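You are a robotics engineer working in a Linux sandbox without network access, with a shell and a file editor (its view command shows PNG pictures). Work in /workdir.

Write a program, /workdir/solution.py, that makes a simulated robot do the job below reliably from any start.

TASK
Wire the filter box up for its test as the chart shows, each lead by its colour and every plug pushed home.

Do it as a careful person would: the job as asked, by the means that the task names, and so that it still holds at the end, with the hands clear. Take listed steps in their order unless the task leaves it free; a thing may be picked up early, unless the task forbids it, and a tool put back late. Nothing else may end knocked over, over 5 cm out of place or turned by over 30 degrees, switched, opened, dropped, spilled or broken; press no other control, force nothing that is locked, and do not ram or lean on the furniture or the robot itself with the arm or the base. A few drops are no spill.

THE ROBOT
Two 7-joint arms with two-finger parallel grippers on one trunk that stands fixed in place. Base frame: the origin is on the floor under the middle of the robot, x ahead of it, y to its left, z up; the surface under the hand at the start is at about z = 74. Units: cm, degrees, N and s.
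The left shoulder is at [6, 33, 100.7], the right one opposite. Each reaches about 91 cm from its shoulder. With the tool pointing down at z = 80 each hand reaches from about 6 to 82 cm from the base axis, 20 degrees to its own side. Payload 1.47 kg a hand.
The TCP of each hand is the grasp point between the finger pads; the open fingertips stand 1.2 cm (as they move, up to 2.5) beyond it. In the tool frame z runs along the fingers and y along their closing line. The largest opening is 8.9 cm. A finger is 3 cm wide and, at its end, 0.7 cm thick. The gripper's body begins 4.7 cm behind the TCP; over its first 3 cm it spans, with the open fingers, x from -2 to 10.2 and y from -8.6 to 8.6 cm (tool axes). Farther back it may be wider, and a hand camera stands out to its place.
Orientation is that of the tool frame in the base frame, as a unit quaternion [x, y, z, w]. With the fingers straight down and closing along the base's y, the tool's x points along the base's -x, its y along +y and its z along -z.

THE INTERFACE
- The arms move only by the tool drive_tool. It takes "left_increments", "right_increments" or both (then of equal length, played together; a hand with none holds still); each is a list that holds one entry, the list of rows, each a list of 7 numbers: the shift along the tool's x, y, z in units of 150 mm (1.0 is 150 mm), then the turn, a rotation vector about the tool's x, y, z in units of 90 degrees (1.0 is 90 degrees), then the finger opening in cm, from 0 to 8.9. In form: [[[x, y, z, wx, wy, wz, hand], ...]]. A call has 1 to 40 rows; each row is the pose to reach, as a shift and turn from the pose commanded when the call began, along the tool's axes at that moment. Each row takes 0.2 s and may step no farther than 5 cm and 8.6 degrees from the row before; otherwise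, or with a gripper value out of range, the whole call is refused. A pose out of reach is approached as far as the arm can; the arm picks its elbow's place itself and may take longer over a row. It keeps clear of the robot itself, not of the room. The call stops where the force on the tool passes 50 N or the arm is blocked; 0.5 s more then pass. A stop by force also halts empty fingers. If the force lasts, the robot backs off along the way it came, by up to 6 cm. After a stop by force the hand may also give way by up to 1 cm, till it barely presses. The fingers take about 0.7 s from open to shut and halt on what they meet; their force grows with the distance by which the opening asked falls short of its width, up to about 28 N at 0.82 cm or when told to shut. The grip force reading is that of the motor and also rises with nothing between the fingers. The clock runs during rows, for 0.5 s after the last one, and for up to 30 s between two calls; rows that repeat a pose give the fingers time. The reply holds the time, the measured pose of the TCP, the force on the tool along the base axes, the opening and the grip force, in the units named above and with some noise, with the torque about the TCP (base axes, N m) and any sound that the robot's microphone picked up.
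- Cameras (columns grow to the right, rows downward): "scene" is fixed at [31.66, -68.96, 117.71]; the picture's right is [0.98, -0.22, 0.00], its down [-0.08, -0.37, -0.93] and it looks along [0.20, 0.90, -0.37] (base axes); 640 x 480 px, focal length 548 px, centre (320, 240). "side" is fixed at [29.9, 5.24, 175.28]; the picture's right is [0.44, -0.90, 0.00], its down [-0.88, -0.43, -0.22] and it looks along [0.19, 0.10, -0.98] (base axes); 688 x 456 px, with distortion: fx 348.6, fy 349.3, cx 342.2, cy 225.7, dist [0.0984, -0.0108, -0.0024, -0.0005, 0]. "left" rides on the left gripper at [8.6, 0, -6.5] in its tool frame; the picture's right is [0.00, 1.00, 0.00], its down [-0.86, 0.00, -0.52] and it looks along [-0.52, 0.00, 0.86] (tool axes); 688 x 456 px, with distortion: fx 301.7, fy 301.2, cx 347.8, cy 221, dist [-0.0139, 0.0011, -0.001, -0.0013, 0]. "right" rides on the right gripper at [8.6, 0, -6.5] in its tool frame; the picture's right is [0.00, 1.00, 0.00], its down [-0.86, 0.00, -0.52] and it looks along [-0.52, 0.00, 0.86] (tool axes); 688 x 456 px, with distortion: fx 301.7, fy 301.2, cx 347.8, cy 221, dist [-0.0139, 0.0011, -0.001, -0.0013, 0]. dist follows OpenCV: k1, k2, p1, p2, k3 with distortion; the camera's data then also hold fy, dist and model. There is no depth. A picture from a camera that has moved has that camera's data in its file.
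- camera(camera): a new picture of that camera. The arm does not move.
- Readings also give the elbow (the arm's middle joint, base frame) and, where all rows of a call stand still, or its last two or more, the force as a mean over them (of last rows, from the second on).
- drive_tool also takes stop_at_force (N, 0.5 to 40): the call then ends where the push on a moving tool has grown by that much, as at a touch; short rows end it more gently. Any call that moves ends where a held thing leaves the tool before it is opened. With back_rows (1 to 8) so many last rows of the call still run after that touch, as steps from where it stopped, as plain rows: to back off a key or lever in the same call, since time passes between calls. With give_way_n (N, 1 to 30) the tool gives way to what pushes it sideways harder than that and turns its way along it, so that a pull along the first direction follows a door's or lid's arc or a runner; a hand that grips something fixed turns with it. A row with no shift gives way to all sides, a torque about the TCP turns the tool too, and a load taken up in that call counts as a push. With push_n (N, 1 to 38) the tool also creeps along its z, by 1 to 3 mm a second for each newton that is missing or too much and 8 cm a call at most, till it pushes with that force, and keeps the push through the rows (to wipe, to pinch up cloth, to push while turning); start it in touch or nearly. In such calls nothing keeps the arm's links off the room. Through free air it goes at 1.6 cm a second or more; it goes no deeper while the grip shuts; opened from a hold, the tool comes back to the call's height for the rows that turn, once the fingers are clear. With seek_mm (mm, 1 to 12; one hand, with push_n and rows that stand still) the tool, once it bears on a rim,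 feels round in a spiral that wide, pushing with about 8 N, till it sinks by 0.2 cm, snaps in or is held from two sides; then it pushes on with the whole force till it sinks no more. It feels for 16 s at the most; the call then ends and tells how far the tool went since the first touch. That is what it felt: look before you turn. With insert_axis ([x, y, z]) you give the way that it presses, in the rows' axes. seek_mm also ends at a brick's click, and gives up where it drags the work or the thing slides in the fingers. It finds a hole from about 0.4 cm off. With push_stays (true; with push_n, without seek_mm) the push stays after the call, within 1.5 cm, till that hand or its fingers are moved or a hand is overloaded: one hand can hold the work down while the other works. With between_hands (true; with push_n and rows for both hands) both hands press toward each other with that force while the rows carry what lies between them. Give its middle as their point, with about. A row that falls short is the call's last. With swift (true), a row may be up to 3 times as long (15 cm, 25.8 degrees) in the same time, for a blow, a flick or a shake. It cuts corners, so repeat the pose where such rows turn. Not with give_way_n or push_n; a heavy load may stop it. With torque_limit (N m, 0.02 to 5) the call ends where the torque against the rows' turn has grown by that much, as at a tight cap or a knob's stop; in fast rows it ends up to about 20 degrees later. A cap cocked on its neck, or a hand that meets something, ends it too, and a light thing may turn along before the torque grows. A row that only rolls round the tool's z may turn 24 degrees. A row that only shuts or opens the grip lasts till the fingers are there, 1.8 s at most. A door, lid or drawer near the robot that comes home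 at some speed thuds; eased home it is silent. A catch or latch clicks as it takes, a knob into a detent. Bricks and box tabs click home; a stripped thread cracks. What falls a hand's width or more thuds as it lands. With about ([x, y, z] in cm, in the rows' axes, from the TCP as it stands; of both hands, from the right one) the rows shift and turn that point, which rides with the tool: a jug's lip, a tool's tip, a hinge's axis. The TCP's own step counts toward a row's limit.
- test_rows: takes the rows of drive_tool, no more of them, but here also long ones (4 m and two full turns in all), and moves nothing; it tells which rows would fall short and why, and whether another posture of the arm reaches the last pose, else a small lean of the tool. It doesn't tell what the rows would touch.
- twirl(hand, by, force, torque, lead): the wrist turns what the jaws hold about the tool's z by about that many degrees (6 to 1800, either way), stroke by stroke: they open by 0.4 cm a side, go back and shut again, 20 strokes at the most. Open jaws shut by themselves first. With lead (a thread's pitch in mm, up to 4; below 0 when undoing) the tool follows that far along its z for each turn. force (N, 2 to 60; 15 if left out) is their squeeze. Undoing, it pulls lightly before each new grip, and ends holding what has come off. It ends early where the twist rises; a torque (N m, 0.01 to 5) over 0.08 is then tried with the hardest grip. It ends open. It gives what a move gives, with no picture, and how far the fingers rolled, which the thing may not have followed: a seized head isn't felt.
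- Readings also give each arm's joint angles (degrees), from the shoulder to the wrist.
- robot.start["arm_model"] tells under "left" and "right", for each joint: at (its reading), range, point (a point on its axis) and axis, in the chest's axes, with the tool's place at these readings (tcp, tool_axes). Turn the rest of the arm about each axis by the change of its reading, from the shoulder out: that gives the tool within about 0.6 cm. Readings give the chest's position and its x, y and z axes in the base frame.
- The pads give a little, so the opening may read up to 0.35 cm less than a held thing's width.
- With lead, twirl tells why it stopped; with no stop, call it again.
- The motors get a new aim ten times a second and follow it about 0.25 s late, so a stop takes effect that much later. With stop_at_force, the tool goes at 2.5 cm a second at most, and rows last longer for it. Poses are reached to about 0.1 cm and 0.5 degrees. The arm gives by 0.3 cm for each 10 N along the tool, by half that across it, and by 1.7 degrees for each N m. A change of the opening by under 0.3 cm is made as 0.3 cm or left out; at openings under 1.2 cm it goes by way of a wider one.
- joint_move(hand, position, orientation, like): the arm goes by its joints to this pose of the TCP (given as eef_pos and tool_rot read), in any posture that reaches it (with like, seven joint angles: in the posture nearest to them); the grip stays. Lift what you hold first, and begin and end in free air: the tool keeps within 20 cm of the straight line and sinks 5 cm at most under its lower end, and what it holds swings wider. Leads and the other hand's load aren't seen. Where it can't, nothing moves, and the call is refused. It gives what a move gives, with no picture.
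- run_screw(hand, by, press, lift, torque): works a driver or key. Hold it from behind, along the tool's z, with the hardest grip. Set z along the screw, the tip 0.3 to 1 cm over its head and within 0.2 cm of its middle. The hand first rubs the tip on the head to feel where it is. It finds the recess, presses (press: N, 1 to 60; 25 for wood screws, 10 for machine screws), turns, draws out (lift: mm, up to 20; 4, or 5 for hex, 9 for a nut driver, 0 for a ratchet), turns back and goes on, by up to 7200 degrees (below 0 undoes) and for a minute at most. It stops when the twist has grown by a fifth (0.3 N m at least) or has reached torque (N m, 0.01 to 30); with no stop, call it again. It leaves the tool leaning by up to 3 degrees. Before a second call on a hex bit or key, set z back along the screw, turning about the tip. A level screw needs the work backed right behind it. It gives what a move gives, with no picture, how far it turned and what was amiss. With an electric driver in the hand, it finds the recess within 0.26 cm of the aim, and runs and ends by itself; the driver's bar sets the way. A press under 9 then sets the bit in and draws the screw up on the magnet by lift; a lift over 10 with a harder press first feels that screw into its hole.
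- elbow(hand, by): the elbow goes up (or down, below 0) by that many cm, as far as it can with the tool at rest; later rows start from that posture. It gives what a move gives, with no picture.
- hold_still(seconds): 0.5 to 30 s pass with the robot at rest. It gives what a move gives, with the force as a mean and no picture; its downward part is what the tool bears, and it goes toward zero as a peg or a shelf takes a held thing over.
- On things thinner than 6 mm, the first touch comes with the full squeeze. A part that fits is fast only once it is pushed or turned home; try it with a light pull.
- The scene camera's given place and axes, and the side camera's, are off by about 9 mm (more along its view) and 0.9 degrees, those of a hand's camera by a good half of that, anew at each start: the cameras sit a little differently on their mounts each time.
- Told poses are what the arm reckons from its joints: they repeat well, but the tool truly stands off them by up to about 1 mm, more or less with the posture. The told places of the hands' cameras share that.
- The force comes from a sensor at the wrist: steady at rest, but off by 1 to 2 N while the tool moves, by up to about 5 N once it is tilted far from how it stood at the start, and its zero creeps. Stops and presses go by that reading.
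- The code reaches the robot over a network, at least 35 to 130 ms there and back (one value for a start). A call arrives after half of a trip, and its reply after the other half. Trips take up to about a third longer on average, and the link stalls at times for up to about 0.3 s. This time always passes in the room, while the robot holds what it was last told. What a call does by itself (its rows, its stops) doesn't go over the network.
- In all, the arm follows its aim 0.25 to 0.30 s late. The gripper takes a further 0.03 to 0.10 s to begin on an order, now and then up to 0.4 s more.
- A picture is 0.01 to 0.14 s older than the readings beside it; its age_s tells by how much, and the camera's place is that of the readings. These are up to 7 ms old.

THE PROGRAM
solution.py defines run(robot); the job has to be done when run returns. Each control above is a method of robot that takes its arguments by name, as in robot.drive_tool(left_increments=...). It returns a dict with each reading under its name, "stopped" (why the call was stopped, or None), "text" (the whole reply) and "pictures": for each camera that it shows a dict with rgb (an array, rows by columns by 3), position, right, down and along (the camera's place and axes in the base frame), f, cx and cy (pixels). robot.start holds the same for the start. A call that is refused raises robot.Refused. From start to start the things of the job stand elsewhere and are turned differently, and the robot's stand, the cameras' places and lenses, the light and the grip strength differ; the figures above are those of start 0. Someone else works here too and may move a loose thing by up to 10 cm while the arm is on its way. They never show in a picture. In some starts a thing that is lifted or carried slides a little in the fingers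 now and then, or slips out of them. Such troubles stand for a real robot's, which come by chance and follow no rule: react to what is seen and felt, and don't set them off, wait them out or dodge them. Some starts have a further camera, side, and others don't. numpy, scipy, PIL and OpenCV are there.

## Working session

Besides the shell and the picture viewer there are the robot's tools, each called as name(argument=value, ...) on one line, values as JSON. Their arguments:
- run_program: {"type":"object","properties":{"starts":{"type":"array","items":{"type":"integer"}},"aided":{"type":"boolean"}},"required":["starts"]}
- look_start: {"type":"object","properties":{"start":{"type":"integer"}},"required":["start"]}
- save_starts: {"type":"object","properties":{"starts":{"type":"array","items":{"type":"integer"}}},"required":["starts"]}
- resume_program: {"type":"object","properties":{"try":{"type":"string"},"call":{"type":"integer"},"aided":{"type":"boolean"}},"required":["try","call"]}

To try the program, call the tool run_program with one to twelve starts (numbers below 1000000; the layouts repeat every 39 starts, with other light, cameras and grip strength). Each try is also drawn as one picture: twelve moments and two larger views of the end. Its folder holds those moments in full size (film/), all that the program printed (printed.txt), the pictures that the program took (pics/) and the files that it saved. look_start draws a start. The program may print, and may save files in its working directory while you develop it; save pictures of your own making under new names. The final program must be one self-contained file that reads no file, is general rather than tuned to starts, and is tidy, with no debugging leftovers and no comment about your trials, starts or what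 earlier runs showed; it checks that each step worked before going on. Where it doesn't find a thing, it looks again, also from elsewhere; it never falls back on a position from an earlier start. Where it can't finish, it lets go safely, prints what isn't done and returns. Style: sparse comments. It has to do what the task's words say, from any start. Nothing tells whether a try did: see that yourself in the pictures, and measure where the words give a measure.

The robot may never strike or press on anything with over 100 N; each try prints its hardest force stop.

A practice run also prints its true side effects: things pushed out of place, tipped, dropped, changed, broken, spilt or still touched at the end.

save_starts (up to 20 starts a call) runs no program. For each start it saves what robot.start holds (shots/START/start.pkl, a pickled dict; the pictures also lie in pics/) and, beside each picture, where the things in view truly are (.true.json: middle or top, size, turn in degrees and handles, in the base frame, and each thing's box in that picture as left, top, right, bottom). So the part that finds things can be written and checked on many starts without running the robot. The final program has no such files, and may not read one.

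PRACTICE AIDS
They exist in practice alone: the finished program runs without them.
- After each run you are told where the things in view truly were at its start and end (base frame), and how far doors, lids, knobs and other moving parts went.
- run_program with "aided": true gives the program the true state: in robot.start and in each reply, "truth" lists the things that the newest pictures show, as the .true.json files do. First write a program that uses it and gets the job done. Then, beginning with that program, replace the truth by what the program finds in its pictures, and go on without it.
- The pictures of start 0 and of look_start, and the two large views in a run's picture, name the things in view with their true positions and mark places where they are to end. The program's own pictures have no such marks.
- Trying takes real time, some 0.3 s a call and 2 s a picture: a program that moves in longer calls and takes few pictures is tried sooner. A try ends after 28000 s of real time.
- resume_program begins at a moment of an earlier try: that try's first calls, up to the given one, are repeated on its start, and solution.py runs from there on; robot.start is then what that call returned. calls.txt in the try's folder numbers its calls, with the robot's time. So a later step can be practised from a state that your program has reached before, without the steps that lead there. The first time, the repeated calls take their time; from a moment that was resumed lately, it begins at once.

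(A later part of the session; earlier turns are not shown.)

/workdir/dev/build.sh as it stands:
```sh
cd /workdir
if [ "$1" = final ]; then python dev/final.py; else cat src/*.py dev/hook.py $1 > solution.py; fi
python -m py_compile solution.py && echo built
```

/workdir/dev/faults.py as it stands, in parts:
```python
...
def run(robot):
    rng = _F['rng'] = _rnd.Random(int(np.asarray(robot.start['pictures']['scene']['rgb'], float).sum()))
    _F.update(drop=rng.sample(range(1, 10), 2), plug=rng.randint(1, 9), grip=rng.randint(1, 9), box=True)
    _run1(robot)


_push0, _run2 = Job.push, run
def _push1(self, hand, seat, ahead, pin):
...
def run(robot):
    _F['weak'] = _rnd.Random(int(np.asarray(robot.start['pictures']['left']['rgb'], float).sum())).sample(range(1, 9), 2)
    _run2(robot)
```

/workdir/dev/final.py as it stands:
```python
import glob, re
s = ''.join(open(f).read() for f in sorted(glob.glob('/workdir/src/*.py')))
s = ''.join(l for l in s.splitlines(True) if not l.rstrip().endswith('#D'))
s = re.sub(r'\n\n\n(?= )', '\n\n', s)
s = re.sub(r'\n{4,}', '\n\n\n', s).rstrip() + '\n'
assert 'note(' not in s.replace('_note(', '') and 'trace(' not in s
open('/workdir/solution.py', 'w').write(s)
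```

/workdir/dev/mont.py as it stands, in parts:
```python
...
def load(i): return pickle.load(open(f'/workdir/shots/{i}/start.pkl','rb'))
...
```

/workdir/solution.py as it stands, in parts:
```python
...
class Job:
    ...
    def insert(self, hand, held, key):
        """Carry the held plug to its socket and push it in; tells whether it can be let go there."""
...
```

run_program(starts=[3002,3003,3004,3005,3006,3007,3008,3009])

```text
start 3002: the program crashed; ended at 0 s after 0 calls; force stops 0; side effects: none; picture: runs/037_start3002/film.png
truly, at the start (base frame, cm): red lead middle [33.8, 24.1, 74.5]; red plug middle [44.9, 30.4, 74.7], turned -76.0 degrees; red plug middle [46.4, 23.5, 74.7], turned -80.0 degrees; yellow lead middle [31.4, 16.8, 74.3]; yellow plug middle [43.3, 12.0, 74.7], turned -124.0 degrees; yellow plug middle [39.0, 6.3, 74.7], turned -128.0 degrees; green lead middle [33.1, -3.1, 74.3]; green plug middle [45.9, -4.8, 74.7], turned -114.0 degrees; green plug middle [43.0, -11.4, 74.7], turned -114.0 degrees; blue lead middle [34.6, -31.0, 74.3]; blue plug middle [42.8, -21.1, 74.7], turned -55.0 degrees; blue plug middle [46.9, -27.0, 74.7], turned -55.0 degrees; oscilloscope middle [57.5, -4.0, 80.7], turned -90.0 degrees; filter box middle [58.0, 14.0, 77.7], turned -90.0 degrees; power unit middle [58.0, 26.5, 78.2], turned -90.0 degrees; signal generator middle [57.5, -22.5, 78.7], turned -90.0 degrees
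truly, at the end (base frame, cm): red lead middle [33.8, 24.1, 74.5]; red plug middle [44.9, 30.4, 74.7], turned -76.0 degrees; red plug middle [46.4, 23.5, 74.7], turned -80.0 degrees; yellow lead middle [31.4, 16.8, 74.3]; yellow plug middle [43.3, 12.0, 74.7], turned -124.0 degrees; yellow plug middle [39.0, 6.3, 74.7], turned -128.0 degrees; green lead middle [33.1, -3.1, 74.3]; green plug middle [45.9, -4.8, 74.7], turned -114.0 degrees; green plug middle [43.0, -11.4, 74.7], turned -114.0 degrees; blue lead middle [34.6, -31.0, 74.3]; blue plug middle [42.8, -21.1, 74.7], turned -55.0 degrees; blue plug middle [46.9, -27.0, 74.7], turned -55.0 degrees; oscilloscope middle [57.5, -4.0, 80.7], turned -90.0 degrees; filter box middle [58.0, 14.0, 77.7], turned -90.0 degrees; power unit middle [58.0, 26.5, 78.2], turned -90.0 degrees; signal generator middle [57.5, -22.5, 78.7], turned -90.0 degrees
run
    _run1(robot)
    ~~~~~^^^^^^^
  File "solution.py", line 1765, in run
    _run2(robot); note('max elbow', _L['elbow'])
    ~~~~~^^^^^^^
  File "solution.py", line 1805, in run
    _run1(robot)
    ~~~~~^^^^^^^
  File "solution.py", line 1765, in run
    _run2(robot); note('max elbow', _L['elbow'])
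    ~~~~~^^^^^^^
  File "solution.py", line 1805, in run
    _run1(robot)
    ~~~~~^^^^^^^
  File "solution.py", line 1765, in run
    _run2(robot); note('max elbow', _L['elbow'])
    ~~~~~^^^^^^^
  File "solution.py", line 1805, in run
    _run1(robot)
    ~~~~~^^^^^^^
  File "solution.py", line 1765, in run
    _run2(robot); note('max elbow', _L['elbow'])
    ~~~~~^^^^^^^
  File "solution.py", line 1805, in run
    _run1(robot)
    ~~~~~^^^^^^^
  File "solution.py", line 1765, in run
    _run2(robot); note('max elbow', _L['elbow'])
    ~~~~~^^^^^^^
  File "solution.py", line 1805, in run
    _run1(robot)
    ~~~~~^^^^^^^
  File "solution.py", line 1765, in run
    _run2(robot); note('max elbow', _L['elbow'])
    ~~~~~^^^^^^^
  File "solution.py", line 1805, in run
    _run1(robot)
    ~~~~~^^^^^^^
  File "solution.py", line 1765, in run
    _run2(robot); note('max elbow', _L['elbow'])
    ~~~~~^^^^^^^
  File "solution.py", line 1805, in run
    _run1(robot)
    ~~~~~^^^^^^^
  File "solution.py", line 1765, in run
    _run2(robot); note('max elbow', _L['elbow'])
    ~~~~~^^^^^^^
  File "solution.py", line 1805, in run
    _run1(robot)
    ~~~~~^^^^^^^
  File "solution.py", line 1765, in run
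    _run2(robot); note('max elbow', _L['elbow'])
    ~~~~~^^^^^^^
  File "solution.py", line 1805, in run
    _run1(robot)
    ~~~~~^^^^^^^
  File "solution.py", line 1765, in run
    _run2(robot); note('max elbow', _L['elbow'])
    ~~~~~^^^^^^^
  File "solution.py", line 1805, in run
    _run1(robot)
    ~~~~~^^^^^^^
  File "solution.py", line 1765, in run
    _run2(robot); note('max elbow', _L['elbow'])
    ~~~~~^^^^^^^
  File "solution.py", line 1804, in run
    _F.update(drop=rng.sample(range(1, 10), 2), plug=rng.randint(1, 9), grip=rng.randint(1, 9), box=True)
                   ~~~~~~~~~~^^^^^^^^^^^^^^^^^
    if not isinstance(population, _Sequence):
           ~~~~~~~~~~^^^^^^^^^^^^^^^^^^^^^^^
  File "<frozen abc>", line 119, in __instancecheck__
  File "<frozen abc>", line 123, in __subclasscheck__
RecursionError: maximum recursion depth exceeded

start 3003: the program crashed; ended at 0 s after 0 calls; force stops 0; side effects: none; picture: runs/037_start3003/film.png
truly, at the start (base frame, cm): red lead middle [44.4, 28.3, 74.3]; red plug middle [54.9, 35.5, 74.7], turned -72.0 degrees; red plug middle [57.1, 28.6, 74.7], turned -72.0 degrees; yellow lead middle [40.6, 13.1, 74.3]; yellow plug middle [51.0, 20.8, 74.7], turned -70.0 degrees; yellow plug middle [53.5, 14.1, 74.7], turned -70.0 degrees; green lead middle [39.4, 0.6, 74.3]; green plug middle [51.7, 4.2, 74.7], turned -90.0 degrees; green plug middle [51.7, -3.0, 74.7], turned -90.0 degrees; blue lead middle [32.0, -18.0, 74.2]; blue plug middle [41.3, -9.1, 74.7], turned -63.0 degrees; blue plug middle [44.7, -15.5, 74.7], turned -63.0 degrees; signal generator middle [67.5, -12.5, 78.7], turned -90.0 degrees; oscilloscope middle [67.6, 6.0, 80.7], turned -90.0 degrees; power unit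 middle [66.3, 37.5, 78.2], turned -82.0 degrees; filter box middle [68.0, 24.0, 77.7], turned -90.0 degrees
truly, at the end (base frame, cm): red lead middle [44.4, 28.3, 74.3]; red plug middle [54.9, 35.5, 74.7], turned -72.0 degrees; red plug middle [57.1, 28.6, 74.7], turned -72.0 degrees; yellow lead middle [40.6, 13.1, 74.3]; yellow plug middle [51.0, 20.8, 74.7], turned -70.0 degrees; yellow plug middle [53.5, 14.1, 74.7], turned -70.0 degrees; green lead middle [39.4, 0.6, 74.3]; green plug middle [51.7, 4.2, 74.7], turned -90.0 degrees; green plug middle [51.7, -3.0, 74.7], turned -90.0 degrees; blue lead middle [32.0, -18.0, 74.2]; blue plug middle [41.3, -9.1, 74.7], turned -63.0 degrees; blue plug middle [44.7, -15.5, 74.7], turned -63.0 degrees; signal generator middle [67.5, -12.5, 78.7], turned -90.0 degrees; oscilloscope middle [67.6, 6.0, 80.7], turned -90.0 degrees; power unit middle [66.3, 37.5, 78.2], turned -82.0 degrees; filter box middle [68.0, 24.0, 77.7], turned -90.0 degrees
run
    _run1(robot)
    ~~~~~^^^^^^^
  File "solution.py", line 1765, in run
    _run2(robot); note('max elbow', _L['elbow'])
    ~~~~~^^^^^^^
  File "solution.py", line 1805, in run
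    _run1(robot)
    ~~~~~^^^^^^^
  File "solution.py", line 1765, in run
    _run2(robot); note('max elbow', _L['elbow'])
    ~~~~~^^^^^^^
  File "solution.py", line 1805, in run
    _run1(robot)
    ~~~~~^^^^^^^
  File "solution.py", line 1765, in run
    _run2(robot); note('max elbow', _L['elbow'])
    ~~~~~^^^^^^^
  File "solution.py", line 1805, in run
    _run1(robot)
    ~~~~~^^^^^^^
  File "solution.py", line 1765, in run
    _run2(robot); note('max elbow', _L['elbow'])
    ~~~~~^^^^^^^
  File "solution.py", line 1805, in run
    _run1(robot)
    ~~~~~^^^^^^^
  File "solution.py", line 1765, in run
    _run2(robot); note('max elbow', _L['elbow'])
    ~~~~~^^^^^^^
  File "solution.py", line 1805, in run
    _run1(robot)
    ~~~~~^^^^^^^
  File "solution.py", line 1765, in run
    _run2(robot); note('max elbow', _L['elbow'])
    ~~~~~^^^^^^^
  File "solution.py", line 1805, in run
    _run1(robot)
    ~~~~~^^^^^^^
  File "solution.py", line 1765, in run
    _run2(robot); note('max elbow', _L['elbow'])
    ~~~~~^^^^^^^
  File "solution.py", line 1805, in run
    _run1(robot)
    ~~~~~^^^^^^^
  File "solution.py", line 1765, in run
    _run2(robot); note('max elbow', _L['elbow'])
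    ~~~~~^^^^^^^
  File "solution.py", line 1805, in run
    _run1(robot)
    ~~~~~^^^^^^^
  File "solution.py", line 1765, in run
    _run2(robot); note('max elbow', _L['elbow'])
    ~~~~~^^^^^^^
  File "solution.py", line 1805, in run
    _run1(robot)
    ~~~~~^^^^^^^
  File "solution.py", line 1765, in run
    _run2(robot); note('max elbow', _L['elbow'])
    ~~~~~^^^^^^^
  File "solution.py", line 1805, in run
    _run1(robot)
    ~~~~~^^^^^^^
  File "solution.py", line 1765, in run
    _run2(robot); note('max elbow', _L['elbow'])
    ~~~~~^^^^^^^
  File "solution.py", line 1804, in run
    _F.update(drop=rng.sample(range(1, 10), 2), plug=rng.randint(1, 9), grip=rng.randint(1, 9), box=True)
                   ~~~~~~~~~~^^^^^^^^^^^^^^^^^
    if not isinstance(population, _Sequence):
           ~~~~~~~~~~^^^^^^^^^^^^^^^^^^^^^^^
  File "<frozen abc>", line 119, in __instancecheck__
  File "<frozen abc>", line 123, in __subclasscheck__
RecursionError: maximum recursion depth exceeded

start 3004: the program crashed; ended at 0 s after 0 calls; force stops 0; side effects: none; picture: runs/037_start3004/film.png
truly, at the start (base frame, cm): red lead middle [44.2, 27.0, 74.3]; red plug middle [56.5, 30.2, 74.7], turned -92.0 degrees; red plug middle [56.2, 23.0, 74.7], turned -92.0 degrees; yellow lead middle [43.5, 17.0, 74.3]; yellow plug middle [56.1, 19.5, 74.7], turned -95.0 degrees; yellow plug middle [55.5, 12.3, 74.7], turned -95.0 degrees; green lead middle [36.0, -3.0, 74.3]; green plug middle [45.7, 5.6, 74.7], turned -64.0 degrees; green plug middle [48.7, -0.9, 74.7], turned -67.0 degrees; blue lead middle [37.2, -12.4, 74.4]; blue plug middle [49.8, -15.5, 74.7], turned -120.0 degrees; blue plug middle [46.1, -21.7, 74.7], turned -120.0 degrees; signal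 generator middle [67.5, -17.5, 78.7], turned -90.0 degrees; oscilloscope middle [67.5, 1.0, 80.7], turned -90.0 degrees; power unit middle [68.0, 31.5, 78.2], turned -90.0 degrees
truly, at the end (base frame, cm): red lead middle [44.2, 27.0, 74.3]; red plug middle [56.5, 30.2, 74.7], turned -92.0 degrees; red plug middle [56.2, 23.0, 74.7], turned -92.0 degrees; yellow lead middle [43.5, 17.0, 74.3]; yellow plug middle [56.1, 19.5, 74.7], turned -95.0 degrees; yellow plug middle [55.5, 12.3, 74.7], turned -95.0 degrees; green lead middle [36.0, -3.0, 74.3]; green plug middle [45.7, 5.6, 74.7], turned -64.0 degrees; green plug middle [48.7, -0.9, 74.7], turned -67.0 degrees; blue lead middle [37.2, -12.4, 74.4]; blue plug middle [49.8, -15.5, 74.7], turned -120.0 degrees; blue plug middle [46.1, -21.7, 74.7], turned -120.0 degrees; signal generator middle [67.5, -17.5, 78.7], turned -90.0 degrees; oscilloscope middle [67.5, 1.0, 80.7], turned -90.0 degrees; power unit middle [68.0, 31.5, 78.2], turned -90.0 degrees
run
    _run1(robot)
    ~~~~~^^^^^^^
  File "solution.py", line 1765, in run
    _run2(robot); note('max elbow', _L['elbow'])
    ~~~~~^^^^^^^
  File "solution.py", line 1805, in run
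    _run1(robot)
    ~~~~~^^^^^^^
  File "solution.py", line 1765, in run
    _run2(robot); note('max elbow', _L['elbow'])
    ~~~~~^^^^^^^
  File "solution.py", line 1805, in run
    _run1(robot)
    ~~~~~^^^^^^^
  File "solution.py", line 1765, in run
    _run2(robot); note('max elbow', _L['elbow'])
    ~~~~~^^^^^^^
  File "solution.py", line 1805, in run
    _run1(robot)
    ~~~~~^^^^^^^
  File "solution.py", line 1765, in run
    _run2(robot); note('max elbow', _L['elbow'])
    ~~~~~^^^^^^^
  File "solution.py", line 1805, in run
    _run1(robot)
    ~~~~~^^^^^^^
  File "solution.py", line 1765, in run
    _run2(robot); note('max elbow', _L['elbow'])
    ~~~~~^^^^^^^
  File "solution.py", line 1805, in run
    _run1(robot)
    ~~~~~^^^^^^^
  File "solution.py", line 1765, in run
    _run2(robot); note('max elbow', _L['elbow'])
    ~~~~~^^^^^^^
  File "solution.py", line 1805, in run
    _run1(robot)
    ~~~~~^^^^^^^
  File "solution.py", line 1765, in run
    _run2(robot); note('max elbow', _L['elbow'])
    ~~~~~^^^^^^^
  File "solution.py", line 1805, in run
    _run1(robot)
    ~~~~~^^^^^^^
  File "solution.py", line 1765, in run
    _run2(robot); note('max elbow', _L['elbow'])
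    ~~~~~^^^^^^^
  File "solution.py", line 1805, in run
    _run1(robot)
    ~~~~~^^^^^^^
  File "solution.py", line 1765, in run
    _run2(robot); note('max elbow', _L['elbow'])
    ~~~~~^^^^^^^
  File "solution.py", line 1805, in run
    _run1(robot)
    ~~~~~^^^^^^^
  File "solution.py", line 1765, in run
    _run2(robot); note('max elbow', _L['elbow'])
    ~~~~~^^^^^^^
  File "solution.py", line 1805, in run
    _run1(robot)
    ~~~~~^^^^^^^
  File "solution.py", line 1765, in run
    _run2(robot); note('max elbow', _L['elbow'])
    ~~~~~^^^^^^^
  File "solution.py", line 1804, in run
    _F.update(drop=rng.sample(range(1, 10), 2), plug=rng.randint(1, 9), grip=rng.randint(1, 9), box=True)
                   ~~~~~~~~~~^^^^^^^^^^^^^^^^^
    if not isinstance(population, _Sequence):
           ~~~~~~~~~~^^^^^^^^^^^^^^^^^^^^^^^
  File "<frozen abc>", line 119, in __instancecheck__
  File "<frozen abc>", line 123, in __subclasscheck__
RecursionError: maximum recursion depth exceeded

start 3005: the program crashed; ended at 0 s after 0 calls; force stops 0; side effects: none; picture: runs/037_start3005/film.png
truly, at the start (base frame, cm): red lead middle [34.4, 35.1, 74.3]; red plug middle [43.1, 44.3, 74.7], turned -60.0 degrees; red plug middle [46.6, 38.0, 74.7], turned -60.0 degrees; yellow lead middle [26.6, 23.7, 74.3]; yellow plug middle [39.0, 25.2, 74.7], turned -95.0 degrees; yellow plug middle [38.8, 20.5, 74.7], turned -96.0 degrees; green lead middle [31.7, -2.5, 74.4]; green plug middle [42.6, 4.5, 74.7], turned -73.0 degrees; green plug middle [44.6, -2.3, 74.7], turned -75.0 degrees; blue lead middle [33.4, -10.0, 74.4]; blue plug middle [45.8, -9.0, 74.7], turned -100.0 degrees; blue plug middle [45.4, -15.4, 74.7], turned -101.0 degrees; oscilloscope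 middle [57.6, 6.0, 80.7], turned -90.0 degrees; power unit middle [58.0, 36.5, 78.2], turned -90.0 degrees; signal generator middle [57.5, -12.5, 78.7], turned -90.0 degrees; filter box middle [58.0, 24.0, 77.7], turned -90.0 degrees
truly, at the end (base frame, cm): red lead middle [34.4, 35.1, 74.3]; red plug middle [43.1, 44.3, 74.7], turned -60.0 degrees; red plug middle [46.6, 38.0, 74.7], turned -60.0 degrees; yellow lead middle [26.6, 23.7, 74.3]; yellow plug middle [39.0, 25.2, 74.7], turned -95.0 degrees; yellow plug middle [38.8, 20.5, 74.7], turned -96.0 degrees; green lead middle [31.7, -2.5, 74.4]; green plug middle [42.6, 4.5, 74.7], turned -73.0 degrees; green plug middle [44.6, -2.3, 74.7], turned -75.0 degrees; blue lead middle [33.4, -10.0, 74.4]; blue plug middle [45.8, -9.0, 74.7], turned -100.0 degrees; blue plug middle [45.4, -15.4, 74.7], turned -101.0 degrees; oscilloscope middle [57.6, 6.0, 80.7], turned -90.0 degrees; power unit middle [58.0, 36.5, 78.2], turned -90.0 degrees; signal generator middle [57.5, -12.5, 78.7], turned -90.0 degrees; filter box middle [58.0, 24.0, 77.7], turned -90.0 degrees
run
    _run1(robot)
    ~~~~~^^^^^^^
  File "solution.py", line 1765, in run
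    _run2(robot); note('max elbow', _L['elbow'])
    ~~~~~^^^^^^^
  File "solution.py", line 1805, in run
    _run1(robot)
    ~~~~~^^^^^^^
  File "solution.py", line 1765, in run
    _run2(robot); note('max elbow', _L['elbow'])
    ~~~~~^^^^^^^
  File "solution.py", line 1805, in run
    _run1(robot)
    ~~~~~^^^^^^^
  File "solution.py", line 1765, in run
    _run2(robot); note('max elbow', _L['elbow'])
    ~~~~~^^^^^^^
  File "solution.py", line 1805, in run
    _run1(robot)
    ~~~~~^^^^^^^
  File "solution.py", line 1765, in run
    _run2(robot); note('max elbow', _L['elbow'])
    ~~~~~^^^^^^^
  File "solution.py", line 1805, in run
    _run1(robot)
    ~~~~~^^^^^^^
  File "solution.py", line 1765, in run
    _run2(robot); note('max elbow', _L['elbow'])
    ~~~~~^^^^^^^
  File "solution.py", line 1805, in run
    _run1(robot)
    ~~~~~^^^^^^^
  File "solution.py", line 1765, in run
    _run2(robot); note('max elbow', _L['elbow'])
    ~~~~~^^^^^^^
  File "solution.py", line 1805, in run
    _run1(robot)
    ~~~~~^^^^^^^
  File "solution.py", line 1765, in run
    _run2(robot); note('max elbow', _L['elbow'])
    ~~~~~^^^^^^^
  File "solution.py", line 1805, in run
    _run1(robot)
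    ~~~~~^^^^^^^
  File "solution.py", line 1765, in run
    _run2(robot); note('max elbow', _L['elbow'])
    ~~~~~^^^^^^^
  File "solution.py", line 1805, in run
    _run1(robot)
    ~~~~~^^^^^^^
  File "solution.py", line 1765, in run
    _run2(robot); note('max elbow', _L['elbow'])
    ~~~~~^^^^^^^
  File "solution.py", line 1805, in run
    _run1(robot)
    ~~~~~^^^^^^^
  File "solution.py", line 1765, in run
    _run2(robot); note('max elbow', _L['elbow'])
    ~~~~~^^^^^^^
  File "solution.py", line 1805, in run
    _run1(robot)
    ~~~~~^^^^^^^
  File "solution.py", line 1765, in run
    _run2(robot); note('max elbow', _L['elbow'])
    ~~~~~^^^^^^^
  File "solution.py", line 1804, in run
    _F.update(drop=rng.sample(range(1, 10), 2), plug=rng.randint(1, 9), grip=rng.randint(1, 9), box=True)
                   ~~~~~~~~~~^^^^^^^^^^^^^^^^^
    if not isinstance(population, _Sequence):
           ~~~~~~~~~~^^^^^^^^^^^^^^^^^^^^^^^
  File "<frozen abc>", line 119, in __instancecheck__
  File "<frozen abc>", line 123, in __subclasscheck__
RecursionError: maximum recursion depth exceeded

start 3006: the program crashed; ended at 0 s after 0 calls; force stops 0; side effects: none; picture: runs/037_start3006/film.png
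truly, at the start (base frame, cm): red lead middle [32.2, 21.9, 74.3]; red plug middle [44.4, 18.5, 74.7], turned -122.0 degrees; red plug middle [40.6, 12.4, 74.7], turned -122.0 degrees; yellow lead middle [33.7, -6.3, 74.3]; yellow plug middle [45.0, -0.3, 74.7], turned -77.0 degrees; yellow plug middle [46.6, -7.3, 74.7], turned -77.0 degrees; green lead middle [31.2, -16.5, 74.3]; green plug middle [44.1, -14.9, 74.7], turned -99.0 degrees; green plug middle [42.7, -22.0, 74.7], turned -101.0 degrees; blue lead middle [30.4, -30.0, 74.3]; blue plug middle [43.1, -27.5, 74.7], turned -95.0 degrees; blue plug middle [42.4, -34.7, 74.7], turned -95.0 degrees; power unit middle [57.2, 18.5, 78.2], turned -79.0 degrees; filter box middle [58.0, 4.0, 77.7], turned -90.0 degrees; oscilloscope middle [57.5, -14.0, 80.7], turned -90.0 degrees; signal generator middle [56.7, -33.5, 78.7], turned -91.0 degrees
truly, at the end (base frame, cm): red lead middle [32.2, 21.9, 74.3]; red plug middle [44.4, 18.5, 74.7], turned -122.0 degrees; red plug middle [40.6, 12.4, 74.7], turned -122.0 degrees; yellow lead middle [33.7, -6.3, 74.3]; yellow plug middle [45.0, -0.3, 74.7], turned -77.0 degrees; yellow plug middle [46.6, -7.3, 74.7], turned -77.0 degrees; green lead middle [31.2, -16.5, 74.3]; green plug middle [44.1, -14.9, 74.7], turned -99.0 degrees; green plug middle [42.7, -22.0, 74.7], turned -101.0 degrees; blue lead middle [30.4, -30.0, 74.3]; blue plug middle [43.1, -27.5, 74.7], turned -95.0 degrees; blue plug middle [42.4, -34.7, 74.7], turned -95.0 degrees; power unit middle [57.2, 18.5, 78.2], turned -79.0 degrees; filter box middle [58.0, 4.0, 77.7], turned -90.0 degrees; oscilloscope middle [57.5, -14.0, 80.7], turned -90.0 degrees; signal generator middle [56.7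, -33.5, 78.7], turned -91.0 degrees
run
    _run1(robot)
    ~~~~~^^^^^^^
  File "solution.py", line 1765, in run
    _run2(robot); note('max elbow', _L['elbow'])
    ~~~~~^^^^^^^
  File "solution.py", line 1805, in run
    _run1(robot)
    ~~~~~^^^^^^^
  File "solution.py", line 1765, in run
    _run2(robot); note('max elbow', _L['elbow'])
    ~~~~~^^^^^^^
  File "solution.py", line 1805, in run
    _run1(robot)
    ~~~~~^^^^^^^
  File "solution.py", line 1765, in run
    _run2(robot); note('max elbow', _L['elbow'])
    ~~~~~^^^^^^^
  File "solution.py", line 1805, in run
    _run1(robot)
    ~~~~~^^^^^^^
  File "solution.py", line 1765, in run
    _run2(robot); note('max elbow', _L['elbow'])
    ~~~~~^^^^^^^
  File "solution.py", line 1805, in run
    _run1(robot)
    ~~~~~^^^^^^^
  File "solution.py", line 1765, in run
    _run2(robot); note('max elbow', _L['elbow'])
    ~~~~~^^^^^^^
  File "solution.py", line 1805, in run
    _run1(robot)
    ~~~~~^^^^^^^
  File "solution.py", line 1765, in run
    _run2(robot); note('max elbow', _L['elbow'])
    ~~~~~^^^^^^^
  File "solution.py", line 1805, in run
    _run1(robot)
    ~~~~~^^^^^^^
  File "solution.py", line 1765, in run
    _run2(robot); note('max elbow', _L['elbow'])
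    ~~~~~^^^^^^^
  File "solution.py", line 1805, in run
    _run1(robot)
    ~~~~~^^^^^^^
  File "solution.py", line 1765, in run
    _run2(robot); note('max elbow', _L['elbow'])
    ~~~~~^^^^^^^
  File "solution.py", line 1805, in run
    _run1(robot)
    ~~~~~^^^^^^^
  File "solution.py", line 1765, in run
    _run2(robot); note('max elbow', _L['elbow'])
    ~~~~~^^^^^^^
  File "solution.py", line 1805, in run
    _run1(robot)
    ~~~~~^^^^^^^
  File "solution.py", line 1765, in run
    _run2(robot); note('max elbow', _L['elbow'])
    ~~~~~^^^^^^^
  File "solution.py", line 1805, in run
    _run1(robot)
    ~~~~~^^^^^^^
  File "solution.py", line 1765, in run
    _run2(robot); note('max elbow', _L['elbow'])
    ~~~~~^^^^^^^
  File "solution.py", line 1804, in run
    _F.update(drop=rng.sample(range(1, 10), 2), plug=rng.randint(1, 9), grip=rng.randint(1, 9), box=True)
                   ~~~~~~~~~~^^^^^^^^^^^^^^^^^
    if not isinstance(population, _Sequence):
           ~~~~~~~~~~^^^^^^^^^^^^^^^^^^^^^^^
  File "<frozen abc>", line 119, in __instancecheck__
  File "<frozen abc>", line 123, in __subclasscheck__
RecursionError: maximum recursion depth exceeded

start 3007: the program crashed; ended at 0 s after 0 calls; force stops 0; side effects: none; picture: runs/037_start3007/film.png
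truly, at the start (base frame, cm): red lead middle [25.5, 11.8, 74.4]; red plug middle [38.5, 11.1, 74.7], turned -110.0 degrees; red plug middle [35.4, 4.5, 74.7], turned -106.0 degrees; yellow lead middle [33.5, 5.7, 74.3]; yellow plug middle [46.4, 6.8, 74.7], turned -101.0 degrees; yellow plug middle [45.0, -0.3, 74.7], turned -101.0 degrees; green lead middle [29.0, -12.4, 74.3]; green plug middle [39.9, -5.4, 74.7], turned -74.0 degrees; green plug middle [41.9, -12.3, 74.7], turned -74.0 degrees; blue lead middle [26.8, -22.6, 74.3]; blue plug middle [39.7, -21.3, 74.7], turned -101.0 degrees; blue plug middle [38.3, -28.4, 74.7], turned -101.0 degrees; power unit middle [58.0, 21.5, 78.2], turned -90.0 degrees; filter box middle [58.0, 9.0, 77.7], turned -90.0 degrees; oscilloscope middle [57.5, -9.0, 80.7], turned -90.0 degrees; signal generator middle [57.5, -27.5, 78.7], turned -90.0 degrees
truly, at the end (base frame, cm): red lead middle [25.5, 11.8, 74.4]; red plug middle [38.5, 11.1, 74.7], turned -110.0 degrees; red plug middle [35.4, 4.5, 74.7], turned -106.0 degrees; yellow lead middle [33.5, 5.7, 74.3]; yellow plug middle [46.4, 6.8, 74.7], turned -101.0 degrees; yellow plug middle [45.0, -0.3, 74.7], turned -101.0 degrees; green lead middle [29.0, -12.4, 74.3]; green plug middle [39.9, -5.4, 74.7], turned -74.0 degrees; green plug middle [41.9, -12.3, 74.7], turned -74.0 degrees; blue lead middle [26.8, -22.6, 74.3]; blue plug middle [39.7, -21.3, 74.7], turned -101.0 degrees; blue plug middle [38.3, -28.4, 74.7], turned -101.0 degrees; power unit middle [58.0, 21.5, 78.2], turned -90.0 degrees; filter box middle [58.0, 9.0, 77.7], turned -90.0 degrees; oscilloscope middle [57.5, -9.0, 80.7], turned -90.0 degrees; signal generator middle [57.5,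 -27.5, 78.7], turned -90.0 degrees
run
    _run1(robot)
    ~~~~~^^^^^^^
  File "solution.py", line 1765, in run
    _run2(robot); note('max elbow', _L['elbow'])
    ~~~~~^^^^^^^
  File "solution.py", line 1805, in run
    _run1(robot)
    ~~~~~^^^^^^^
  File "solution.py", line 1765, in run
    _run2(robot); note('max elbow', _L['elbow'])
    ~~~~~^^^^^^^
  File "solution.py", line 1805, in run
    _run1(robot)
    ~~~~~^^^^^^^
  File "solution.py", line 1765, in run
    _run2(robot); note('max elbow', _L['elbow'])
    ~~~~~^^^^^^^
  File "solution.py", line 1805, in run
    _run1(robot)
    ~~~~~^^^^^^^
  File "solution.py", line 1765, in run
    _run2(robot); note('max elbow', _L['elbow'])
    ~~~~~^^^^^^^
  File "solution.py", line 1805, in run
    _run1(robot)
    ~~~~~^^^^^^^
  File "solution.py", line 1765, in run
    _run2(robot); note('max elbow', _L['elbow'])
    ~~~~~^^^^^^^
  File "solution.py", line 1805, in run
    _run1(robot)
    ~~~~~^^^^^^^
  File "solution.py", line 1765, in run
    _run2(robot); note('max elbow', _L['elbow'])
    ~~~~~^^^^^^^
  File "solution.py", line 1805, in run
    _run1(robot)
    ~~~~~^^^^^^^
  File "solution.py", line 1765, in run
    _run2(robot); note('max elbow', _L['elbow'])
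    ~~~~~^^^^^^^
  File "solution.py", line 1805, in run
    _run1(robot)
    ~~~~~^^^^^^^
  File "solution.py", line 1765, in run
    _run2(robot); note('max elbow', _L['elbow'])
    ~~~~~^^^^^^^
  File "solution.py", line 1805, in run
    _run1(robot)
    ~~~~~^^^^^^^
  File "solution.py", line 1765, in run
    _run2(robot); note('max elbow', _L['elbow'])
    ~~~~~^^^^^^^
  File "solution.py", line 1805, in run
    _run1(robot)
    ~~~~~^^^^^^^
  File "solution.py", line 1765, in run
    _run2(robot); note('max elbow', _L['elbow'])
    ~~~~~^^^^^^^
  File "solution.py", line 1805, in run
    _run1(robot)
    ~~~~~^^^^^^^
  File "solution.py", line 1765, in run
    _run2(robot); note('max elbow', _L['elbow'])
    ~~~~~^^^^^^^
  File "solution.py", line 1804, in run
    _F.update(drop=rng.sample(range(1, 10), 2), plug=rng.randint(1, 9), grip=rng.randint(1, 9), box=True)
                   ~~~~~~~~~~^^^^^^^^^^^^^^^^^
    if not isinstance(population, _Sequence):
           ~~~~~~~~~~^^^^^^^^^^^^^^^^^^^^^^^
  File "<frozen abc>", line 119, in __instancecheck__
  File "<frozen abc>", line 123, in __subclasscheck__
RecursionError: maximum recursion depth exceeded

start 3008: the program crashed; ended at 0 s after 0 calls; force stops 0; side effects: none; picture: runs/037_start3008/film.png
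truly, at the start (base frame, cm): red lead middle [40.4, 12.9, 74.3]; red plug middle [51.2, 19.5, 74.7], turned -75.0 degrees; red plug middle [53.0, 12.6, 74.7], turned -75.0 degrees; yellow lead middle [41.9, -11.1, 74.4]; yellow plug middle [50.5, -2.0, 74.7], turned -64.0 degrees; yellow plug middle [54.9, -8.0, 74.7], turned -62.0 degrees; green lead middle [34.4, -13.0, 74.3]; green plug middle [46.9, -10.7, 74.7], turned -95.0 degrees; green plug middle [46.6, -17.7, 74.7], turned -94.0 degrees; blue lead middle [37.0, -26.1, 74.3]; blue plug middle [49.7, -24.1, 74.7], turned -97.0 degrees; blue plug middle [48.9, -31.2, 74.7], turned -97.0 degrees; power unit middle [67.6, 17.1, 78.2], turned -90.0 degrees; filter box middle [68.0, 4.0, 77.7], turned -90.0 degrees; signal generator middle [67.5, -32.5, 78.7], turned -90.0 degrees; oscilloscope middle [67.5, -14.0, 80.7], turned -90.0 degrees
truly, at the end (base frame, cm): red lead middle [40.4, 12.9, 74.3]; red plug middle [51.2, 19.5, 74.7], turned -75.0 degrees; red plug middle [53.0, 12.6, 74.7], turned -75.0 degrees; yellow lead middle [41.9, -11.1, 74.4]; yellow plug middle [50.5, -2.0, 74.7], turned -64.0 degrees; yellow plug middle [54.9, -8.0, 74.7], turned -62.0 degrees; green lead middle [34.4, -13.0, 74.3]; green plug middle [46.9, -10.7, 74.7], turned -95.0 degrees; green plug middle [46.6, -17.7, 74.7], turned -94.0 degrees; blue lead middle [37.0, -26.1, 74.3]; blue plug middle [49.7, -24.1, 74.7], turned -97.0 degrees; blue plug middle [48.9, -31.2, 74.7], turned -97.0 degrees; power unit middle [67.6, 17.1, 78.2], turned -90.0 degrees; filter box middle [68.0, 4.0, 77.7], turned -90.0 degrees; signal generator middle [67.5, -32.5, 78.7], turned -90.0 degrees; oscilloscope middle [67.5,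 -14.0, 80.7], turned -90.0 degrees
run
    _run1(robot)
    ~~~~~^^^^^^^
  File "solution.py", line 1765, in run
    _run2(robot); note('max elbow', _L['elbow'])
    ~~~~~^^^^^^^
  File "solution.py", line 1805, in run
    _run1(robot)
    ~~~~~^^^^^^^
  File "solution.py", line 1765, in run
    _run2(robot); note('max elbow', _L['elbow'])
    ~~~~~^^^^^^^
  File "solution.py", line 1805, in run
    _run1(robot)
    ~~~~~^^^^^^^
  File "solution.py", line 1765, in run
    _run2(robot); note('max elbow', _L['elbow'])
    ~~~~~^^^^^^^
  File "solution.py", line 1805, in run
    _run1(robot)
    ~~~~~^^^^^^^
  File "solution.py", line 1765, in run
    _run2(robot); note('max elbow', _L['elbow'])
    ~~~~~^^^^^^^
  File "solution.py", line 1805, in run
    _run1(robot)
    ~~~~~^^^^^^^
  File "solution.py", line 1765, in run
    _run2(robot); note('max elbow', _L['elbow'])
    ~~~~~^^^^^^^
  File "solution.py", line 1805, in run
    _run1(robot)
    ~~~~~^^^^^^^
  File "solution.py", line 1765, in run
    _run2(robot); note('max elbow', _L['elbow'])
    ~~~~~^^^^^^^
  File "solution.py", line 1805, in run
    _run1(robot)
    ~~~~~^^^^^^^
  File "solution.py", line 1765, in run
    _run2(robot); note('max elbow', _L['elbow'])
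    ~~~~~^^^^^^^
  File "solution.py", line 1805, in run
    _run1(robot)
    ~~~~~^^^^^^^
  File "solution.py", line 1765, in run
    _run2(robot); note('max elbow', _L['elbow'])
    ~~~~~^^^^^^^
  File "solution.py", line 1805, in run
    _run1(robot)
    ~~~~~^^^^^^^
  File "solution.py", line 1765, in run
    _run2(robot); note('max elbow', _L['elbow'])
    ~~~~~^^^^^^^
  File "solution.py", line 1805, in run
    _run1(robot)
    ~~~~~^^^^^^^
  File "solution.py", line 1765, in run
    _run2(robot); note('max elbow', _L['elbow'])
    ~~~~~^^^^^^^
  File "solution.py", line 1805, in run
    _run1(robot)
    ~~~~~^^^^^^^
  File "solution.py", line 1765, in run
    _run2(robot); note('max elbow', _L['elbow'])
    ~~~~~^^^^^^^
  File "solution.py", line 1804, in run
    _F.update(drop=rng.sample(range(1, 10), 2), plug=rng.randint(1, 9), grip=rng.randint(1, 9), box=True)
                   ~~~~~~~~~~^^^^^^^^^^^^^^^^^
    if not isinstance(population, _Sequence):
           ~~~~~~~~~~^^^^^^^^^^^^^^^^^^^^^^^
  File "<frozen abc>", line 119, in __instancecheck__
  File "<frozen abc>", line 123, in __subclasscheck__
RecursionError: maximum recursion depth exceeded

start 3009: the program crashed; ended at 0 s after 0 calls; force stops 0; side effects: none; picture: runs/037_start3009/film.png
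truly, at the start (base frame, cm): red lead middle [33.6, 24.2, 74.3]; red plug middle [45.3, 29.1, 74.7], turned -84.0 degrees; red plug middle [46.0, 21.9, 74.7], turned -84.0 degrees; yellow lead middle [34.8, 4.9, 74.3]; yellow plug middle [47.2, 8.7, 74.7], turned -90.0 degrees; yellow plug middle [47.2, 1.5, 74.7], turned -90.0 degrees; green lead middle [36.5, -9.1, 74.3]; green plug middle [47.9, -3.2, 74.7], turned -79.0 degrees; green plug middle [49.4, -10.2, 74.7], turned -79.0 degrees; blue lead middle [27.7, -22.1, 74.2]; blue plug middle [40.1, -18.5, 74.7], turned -90.0 degrees; blue plug middle [40.1, -25.7, 74.7], turned -90.0 degrees; oscilloscope middle [62.5, -4.0, 80.7], turned -90.0 degrees; signal generator middle [62.5, -22.5, 78.7], turned -90.0 degrees; filter box middle [63.0, 14.0, 77.7], turned -90.0 degrees; power unit middle [63.0, 26.5, 78.2], turned -90.0 degrees
truly, at the end (base frame, cm): red lead middle [33.6, 24.2, 74.3]; red plug middle [45.3, 29.1, 74.7], turned -84.0 degrees; red plug middle [46.0, 21.9, 74.7], turned -84.0 degrees; yellow lead middle [34.8, 4.9, 74.3]; yellow plug middle [47.2, 8.7, 74.7], turned -90.0 degrees; yellow plug middle [47.2, 1.5, 74.7], turned -90.0 degrees; green lead middle [36.5, -9.1, 74.3]; green plug middle [47.9, -3.2, 74.7], turned -79.0 degrees; green plug middle [49.4, -10.2, 74.7], turned -79.0 degrees; blue lead middle [27.7, -22.1, 74.2]; blue plug middle [40.1, -18.5, 74.7], turned -90.0 degrees; blue plug middle [40.1, -25.7, 74.7], turned -90.0 degrees; oscilloscope middle [62.5, -4.0, 80.7], turned -90.0 degrees; signal generator middle [62.5, -22.5, 78.7], turned -90.0 degrees; filter box middle [63.0, 14.0, 77.7], turned -90.0 degrees; power unit middle [63.0, 26.5, 78.2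], turned -90.0 degrees
run
    _run1(robot)
    ~~~~~^^^^^^^
  File "solution.py", line 1765, in run
    _run2(robot); note('max elbow', _L['elbow'])
    ~~~~~^^^^^^^
  File "solution.py", line 1805, in run
    _run1(robot)
    ~~~~~^^^^^^^
  File "solution.py", line 1765, in run
    _run2(robot); note('max elbow', _L['elbow'])
    ~~~~~^^^^^^^
  File "solution.py", line 1805, in run
    _run1(robot)
    ~~~~~^^^^^^^
  File "solution.py", line 1765, in run
    _run2(robot); note('max elbow', _L['elbow'])
    ~~~~~^^^^^^^
  File "solution.py", line 1805, in run
    _run1(robot)
    ~~~~~^^^^^^^
  File "solution.py", line 1765, in run
    _run2(robot); note('max elbow', _L['elbow'])
    ~~~~~^^^^^^^
  File "solution.py", line 1805, in run
    _run1(robot)
    ~~~~~^^^^^^^
  File "solution.py", line 1765, in run
    _run2(robot); note('max elbow', _L['elbow'])
    ~~~~~^^^^^^^
  File "solution.py", line 1805, in run
    _run1(robot)
    ~~~~~^^^^^^^
  File "solution.py", line 1765, in run
    _run2(robot); note('max elbow', _L['elbow'])
    ~~~~~^^^^^^^
  File "solution.py", line 1805, in run
    _run1(robot)
    ~~~~~^^^^^^^
  File "solution.py", line 1765, in run
    _run2(robot); note('max elbow', _L['elbow'])
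    ~~~~~^^^^^^^
  File "solution.py", line 1805, in run
    _run1(robot)
    ~~~~~^^^^^^^
  File "solution.py", line 1765, in run
    _run2(robot); note('max elbow', _L['elbow'])
    ~~~~~^^^^^^^
  File "solution.py", line 1805, in run
    _run1(robot)
    ~~~~~^^^^^^^
  File "solution.py", line 1765, in run
    _run2(robot); note('max elbow', _L['elbow'])
    ~~~~~^^^^^^^
  File "solution.py", line 1805, in run
    _run1(robot)
    ~~~~~^^^^^^^
  File "solution.py", line 1765, in run
    _run2(robot); note('max elbow', _L['elbow'])
    ~~~~~^^^^^^^
  File "solution.py", line 1805, in run
    _run1(robot)
    ~~~~~^^^^^^^
  File "solution.py", line 1765, in run
    _run2(robot); note('max elbow', _L['elbow'])
    ~~~~~^^^^^^^
  File "solution.py", line 1804, in run
    _F.update(drop=rng.sample(range(1, 10), 2), plug=rng.randint(1, 9), grip=rng.randint(1, 9), box=True)
                   ~~~~~~~~~~^^^^^^^^^^^^^^^^^
    if not isinstance(population, _Sequence):
           ~~~~~~~~~~^^^^^^^^^^^^^^^^^^^^^^^
  File "<frozen abc>", line 119, in __instancecheck__
  File "<frozen abc>", line 123, in __subclasscheck__
RecursionError: maximum recursion depth exceeded
```

```bash
cd /workdir; sed -i 's/_push0, _run2 = Job.push, run/_push0, _runF2 = Job.push, run/; s/^    _run2(robot)$/    _runF2(robot)/' dev/faults.py; bash dev/build.sh dev/faults.py; grep -n "_run[0-9A-Z]*\b" solution.py; grep -n "_push0\|_push1\|_carry0\|_close0\|_connect0" dev/hook.py
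cat > tmp/smoke.py <<'E'
import pickle, glob, sys, os
sys.path.insert(0,'/workdir'); os.chdir('/workdir/tmp')
import solution
class Stop(BaseException): pass
class R:
    start=pickle.load(open(sorted(glob.glob('/workdir/shots/*/start.pkl'))[0],'rb'))
    class Refused(Exception): pass
    def __getattr__(s,n):
        def f(**k): print('first call',n); raise Stop
        return f
try: solution.run(R())
except Stop: print('ok')
E
python tmp/smoke.py 2>&1 | tail -3
```

```text
built
1753:_run = run
1756:    try: _run(robot)
1763:_run2 = run
1765:    _run2(robot); note('max elbow', _L['elbow'])
1771:_carry0, _connect0, _close0, _run1 = Job.carry, Job.connect, Job.close_on, run
1805:    _run1(robot)
1808:_push0, _runF2 = Job.push, run
1822:    _runF2(robot)
first call drive_tool
ok
```

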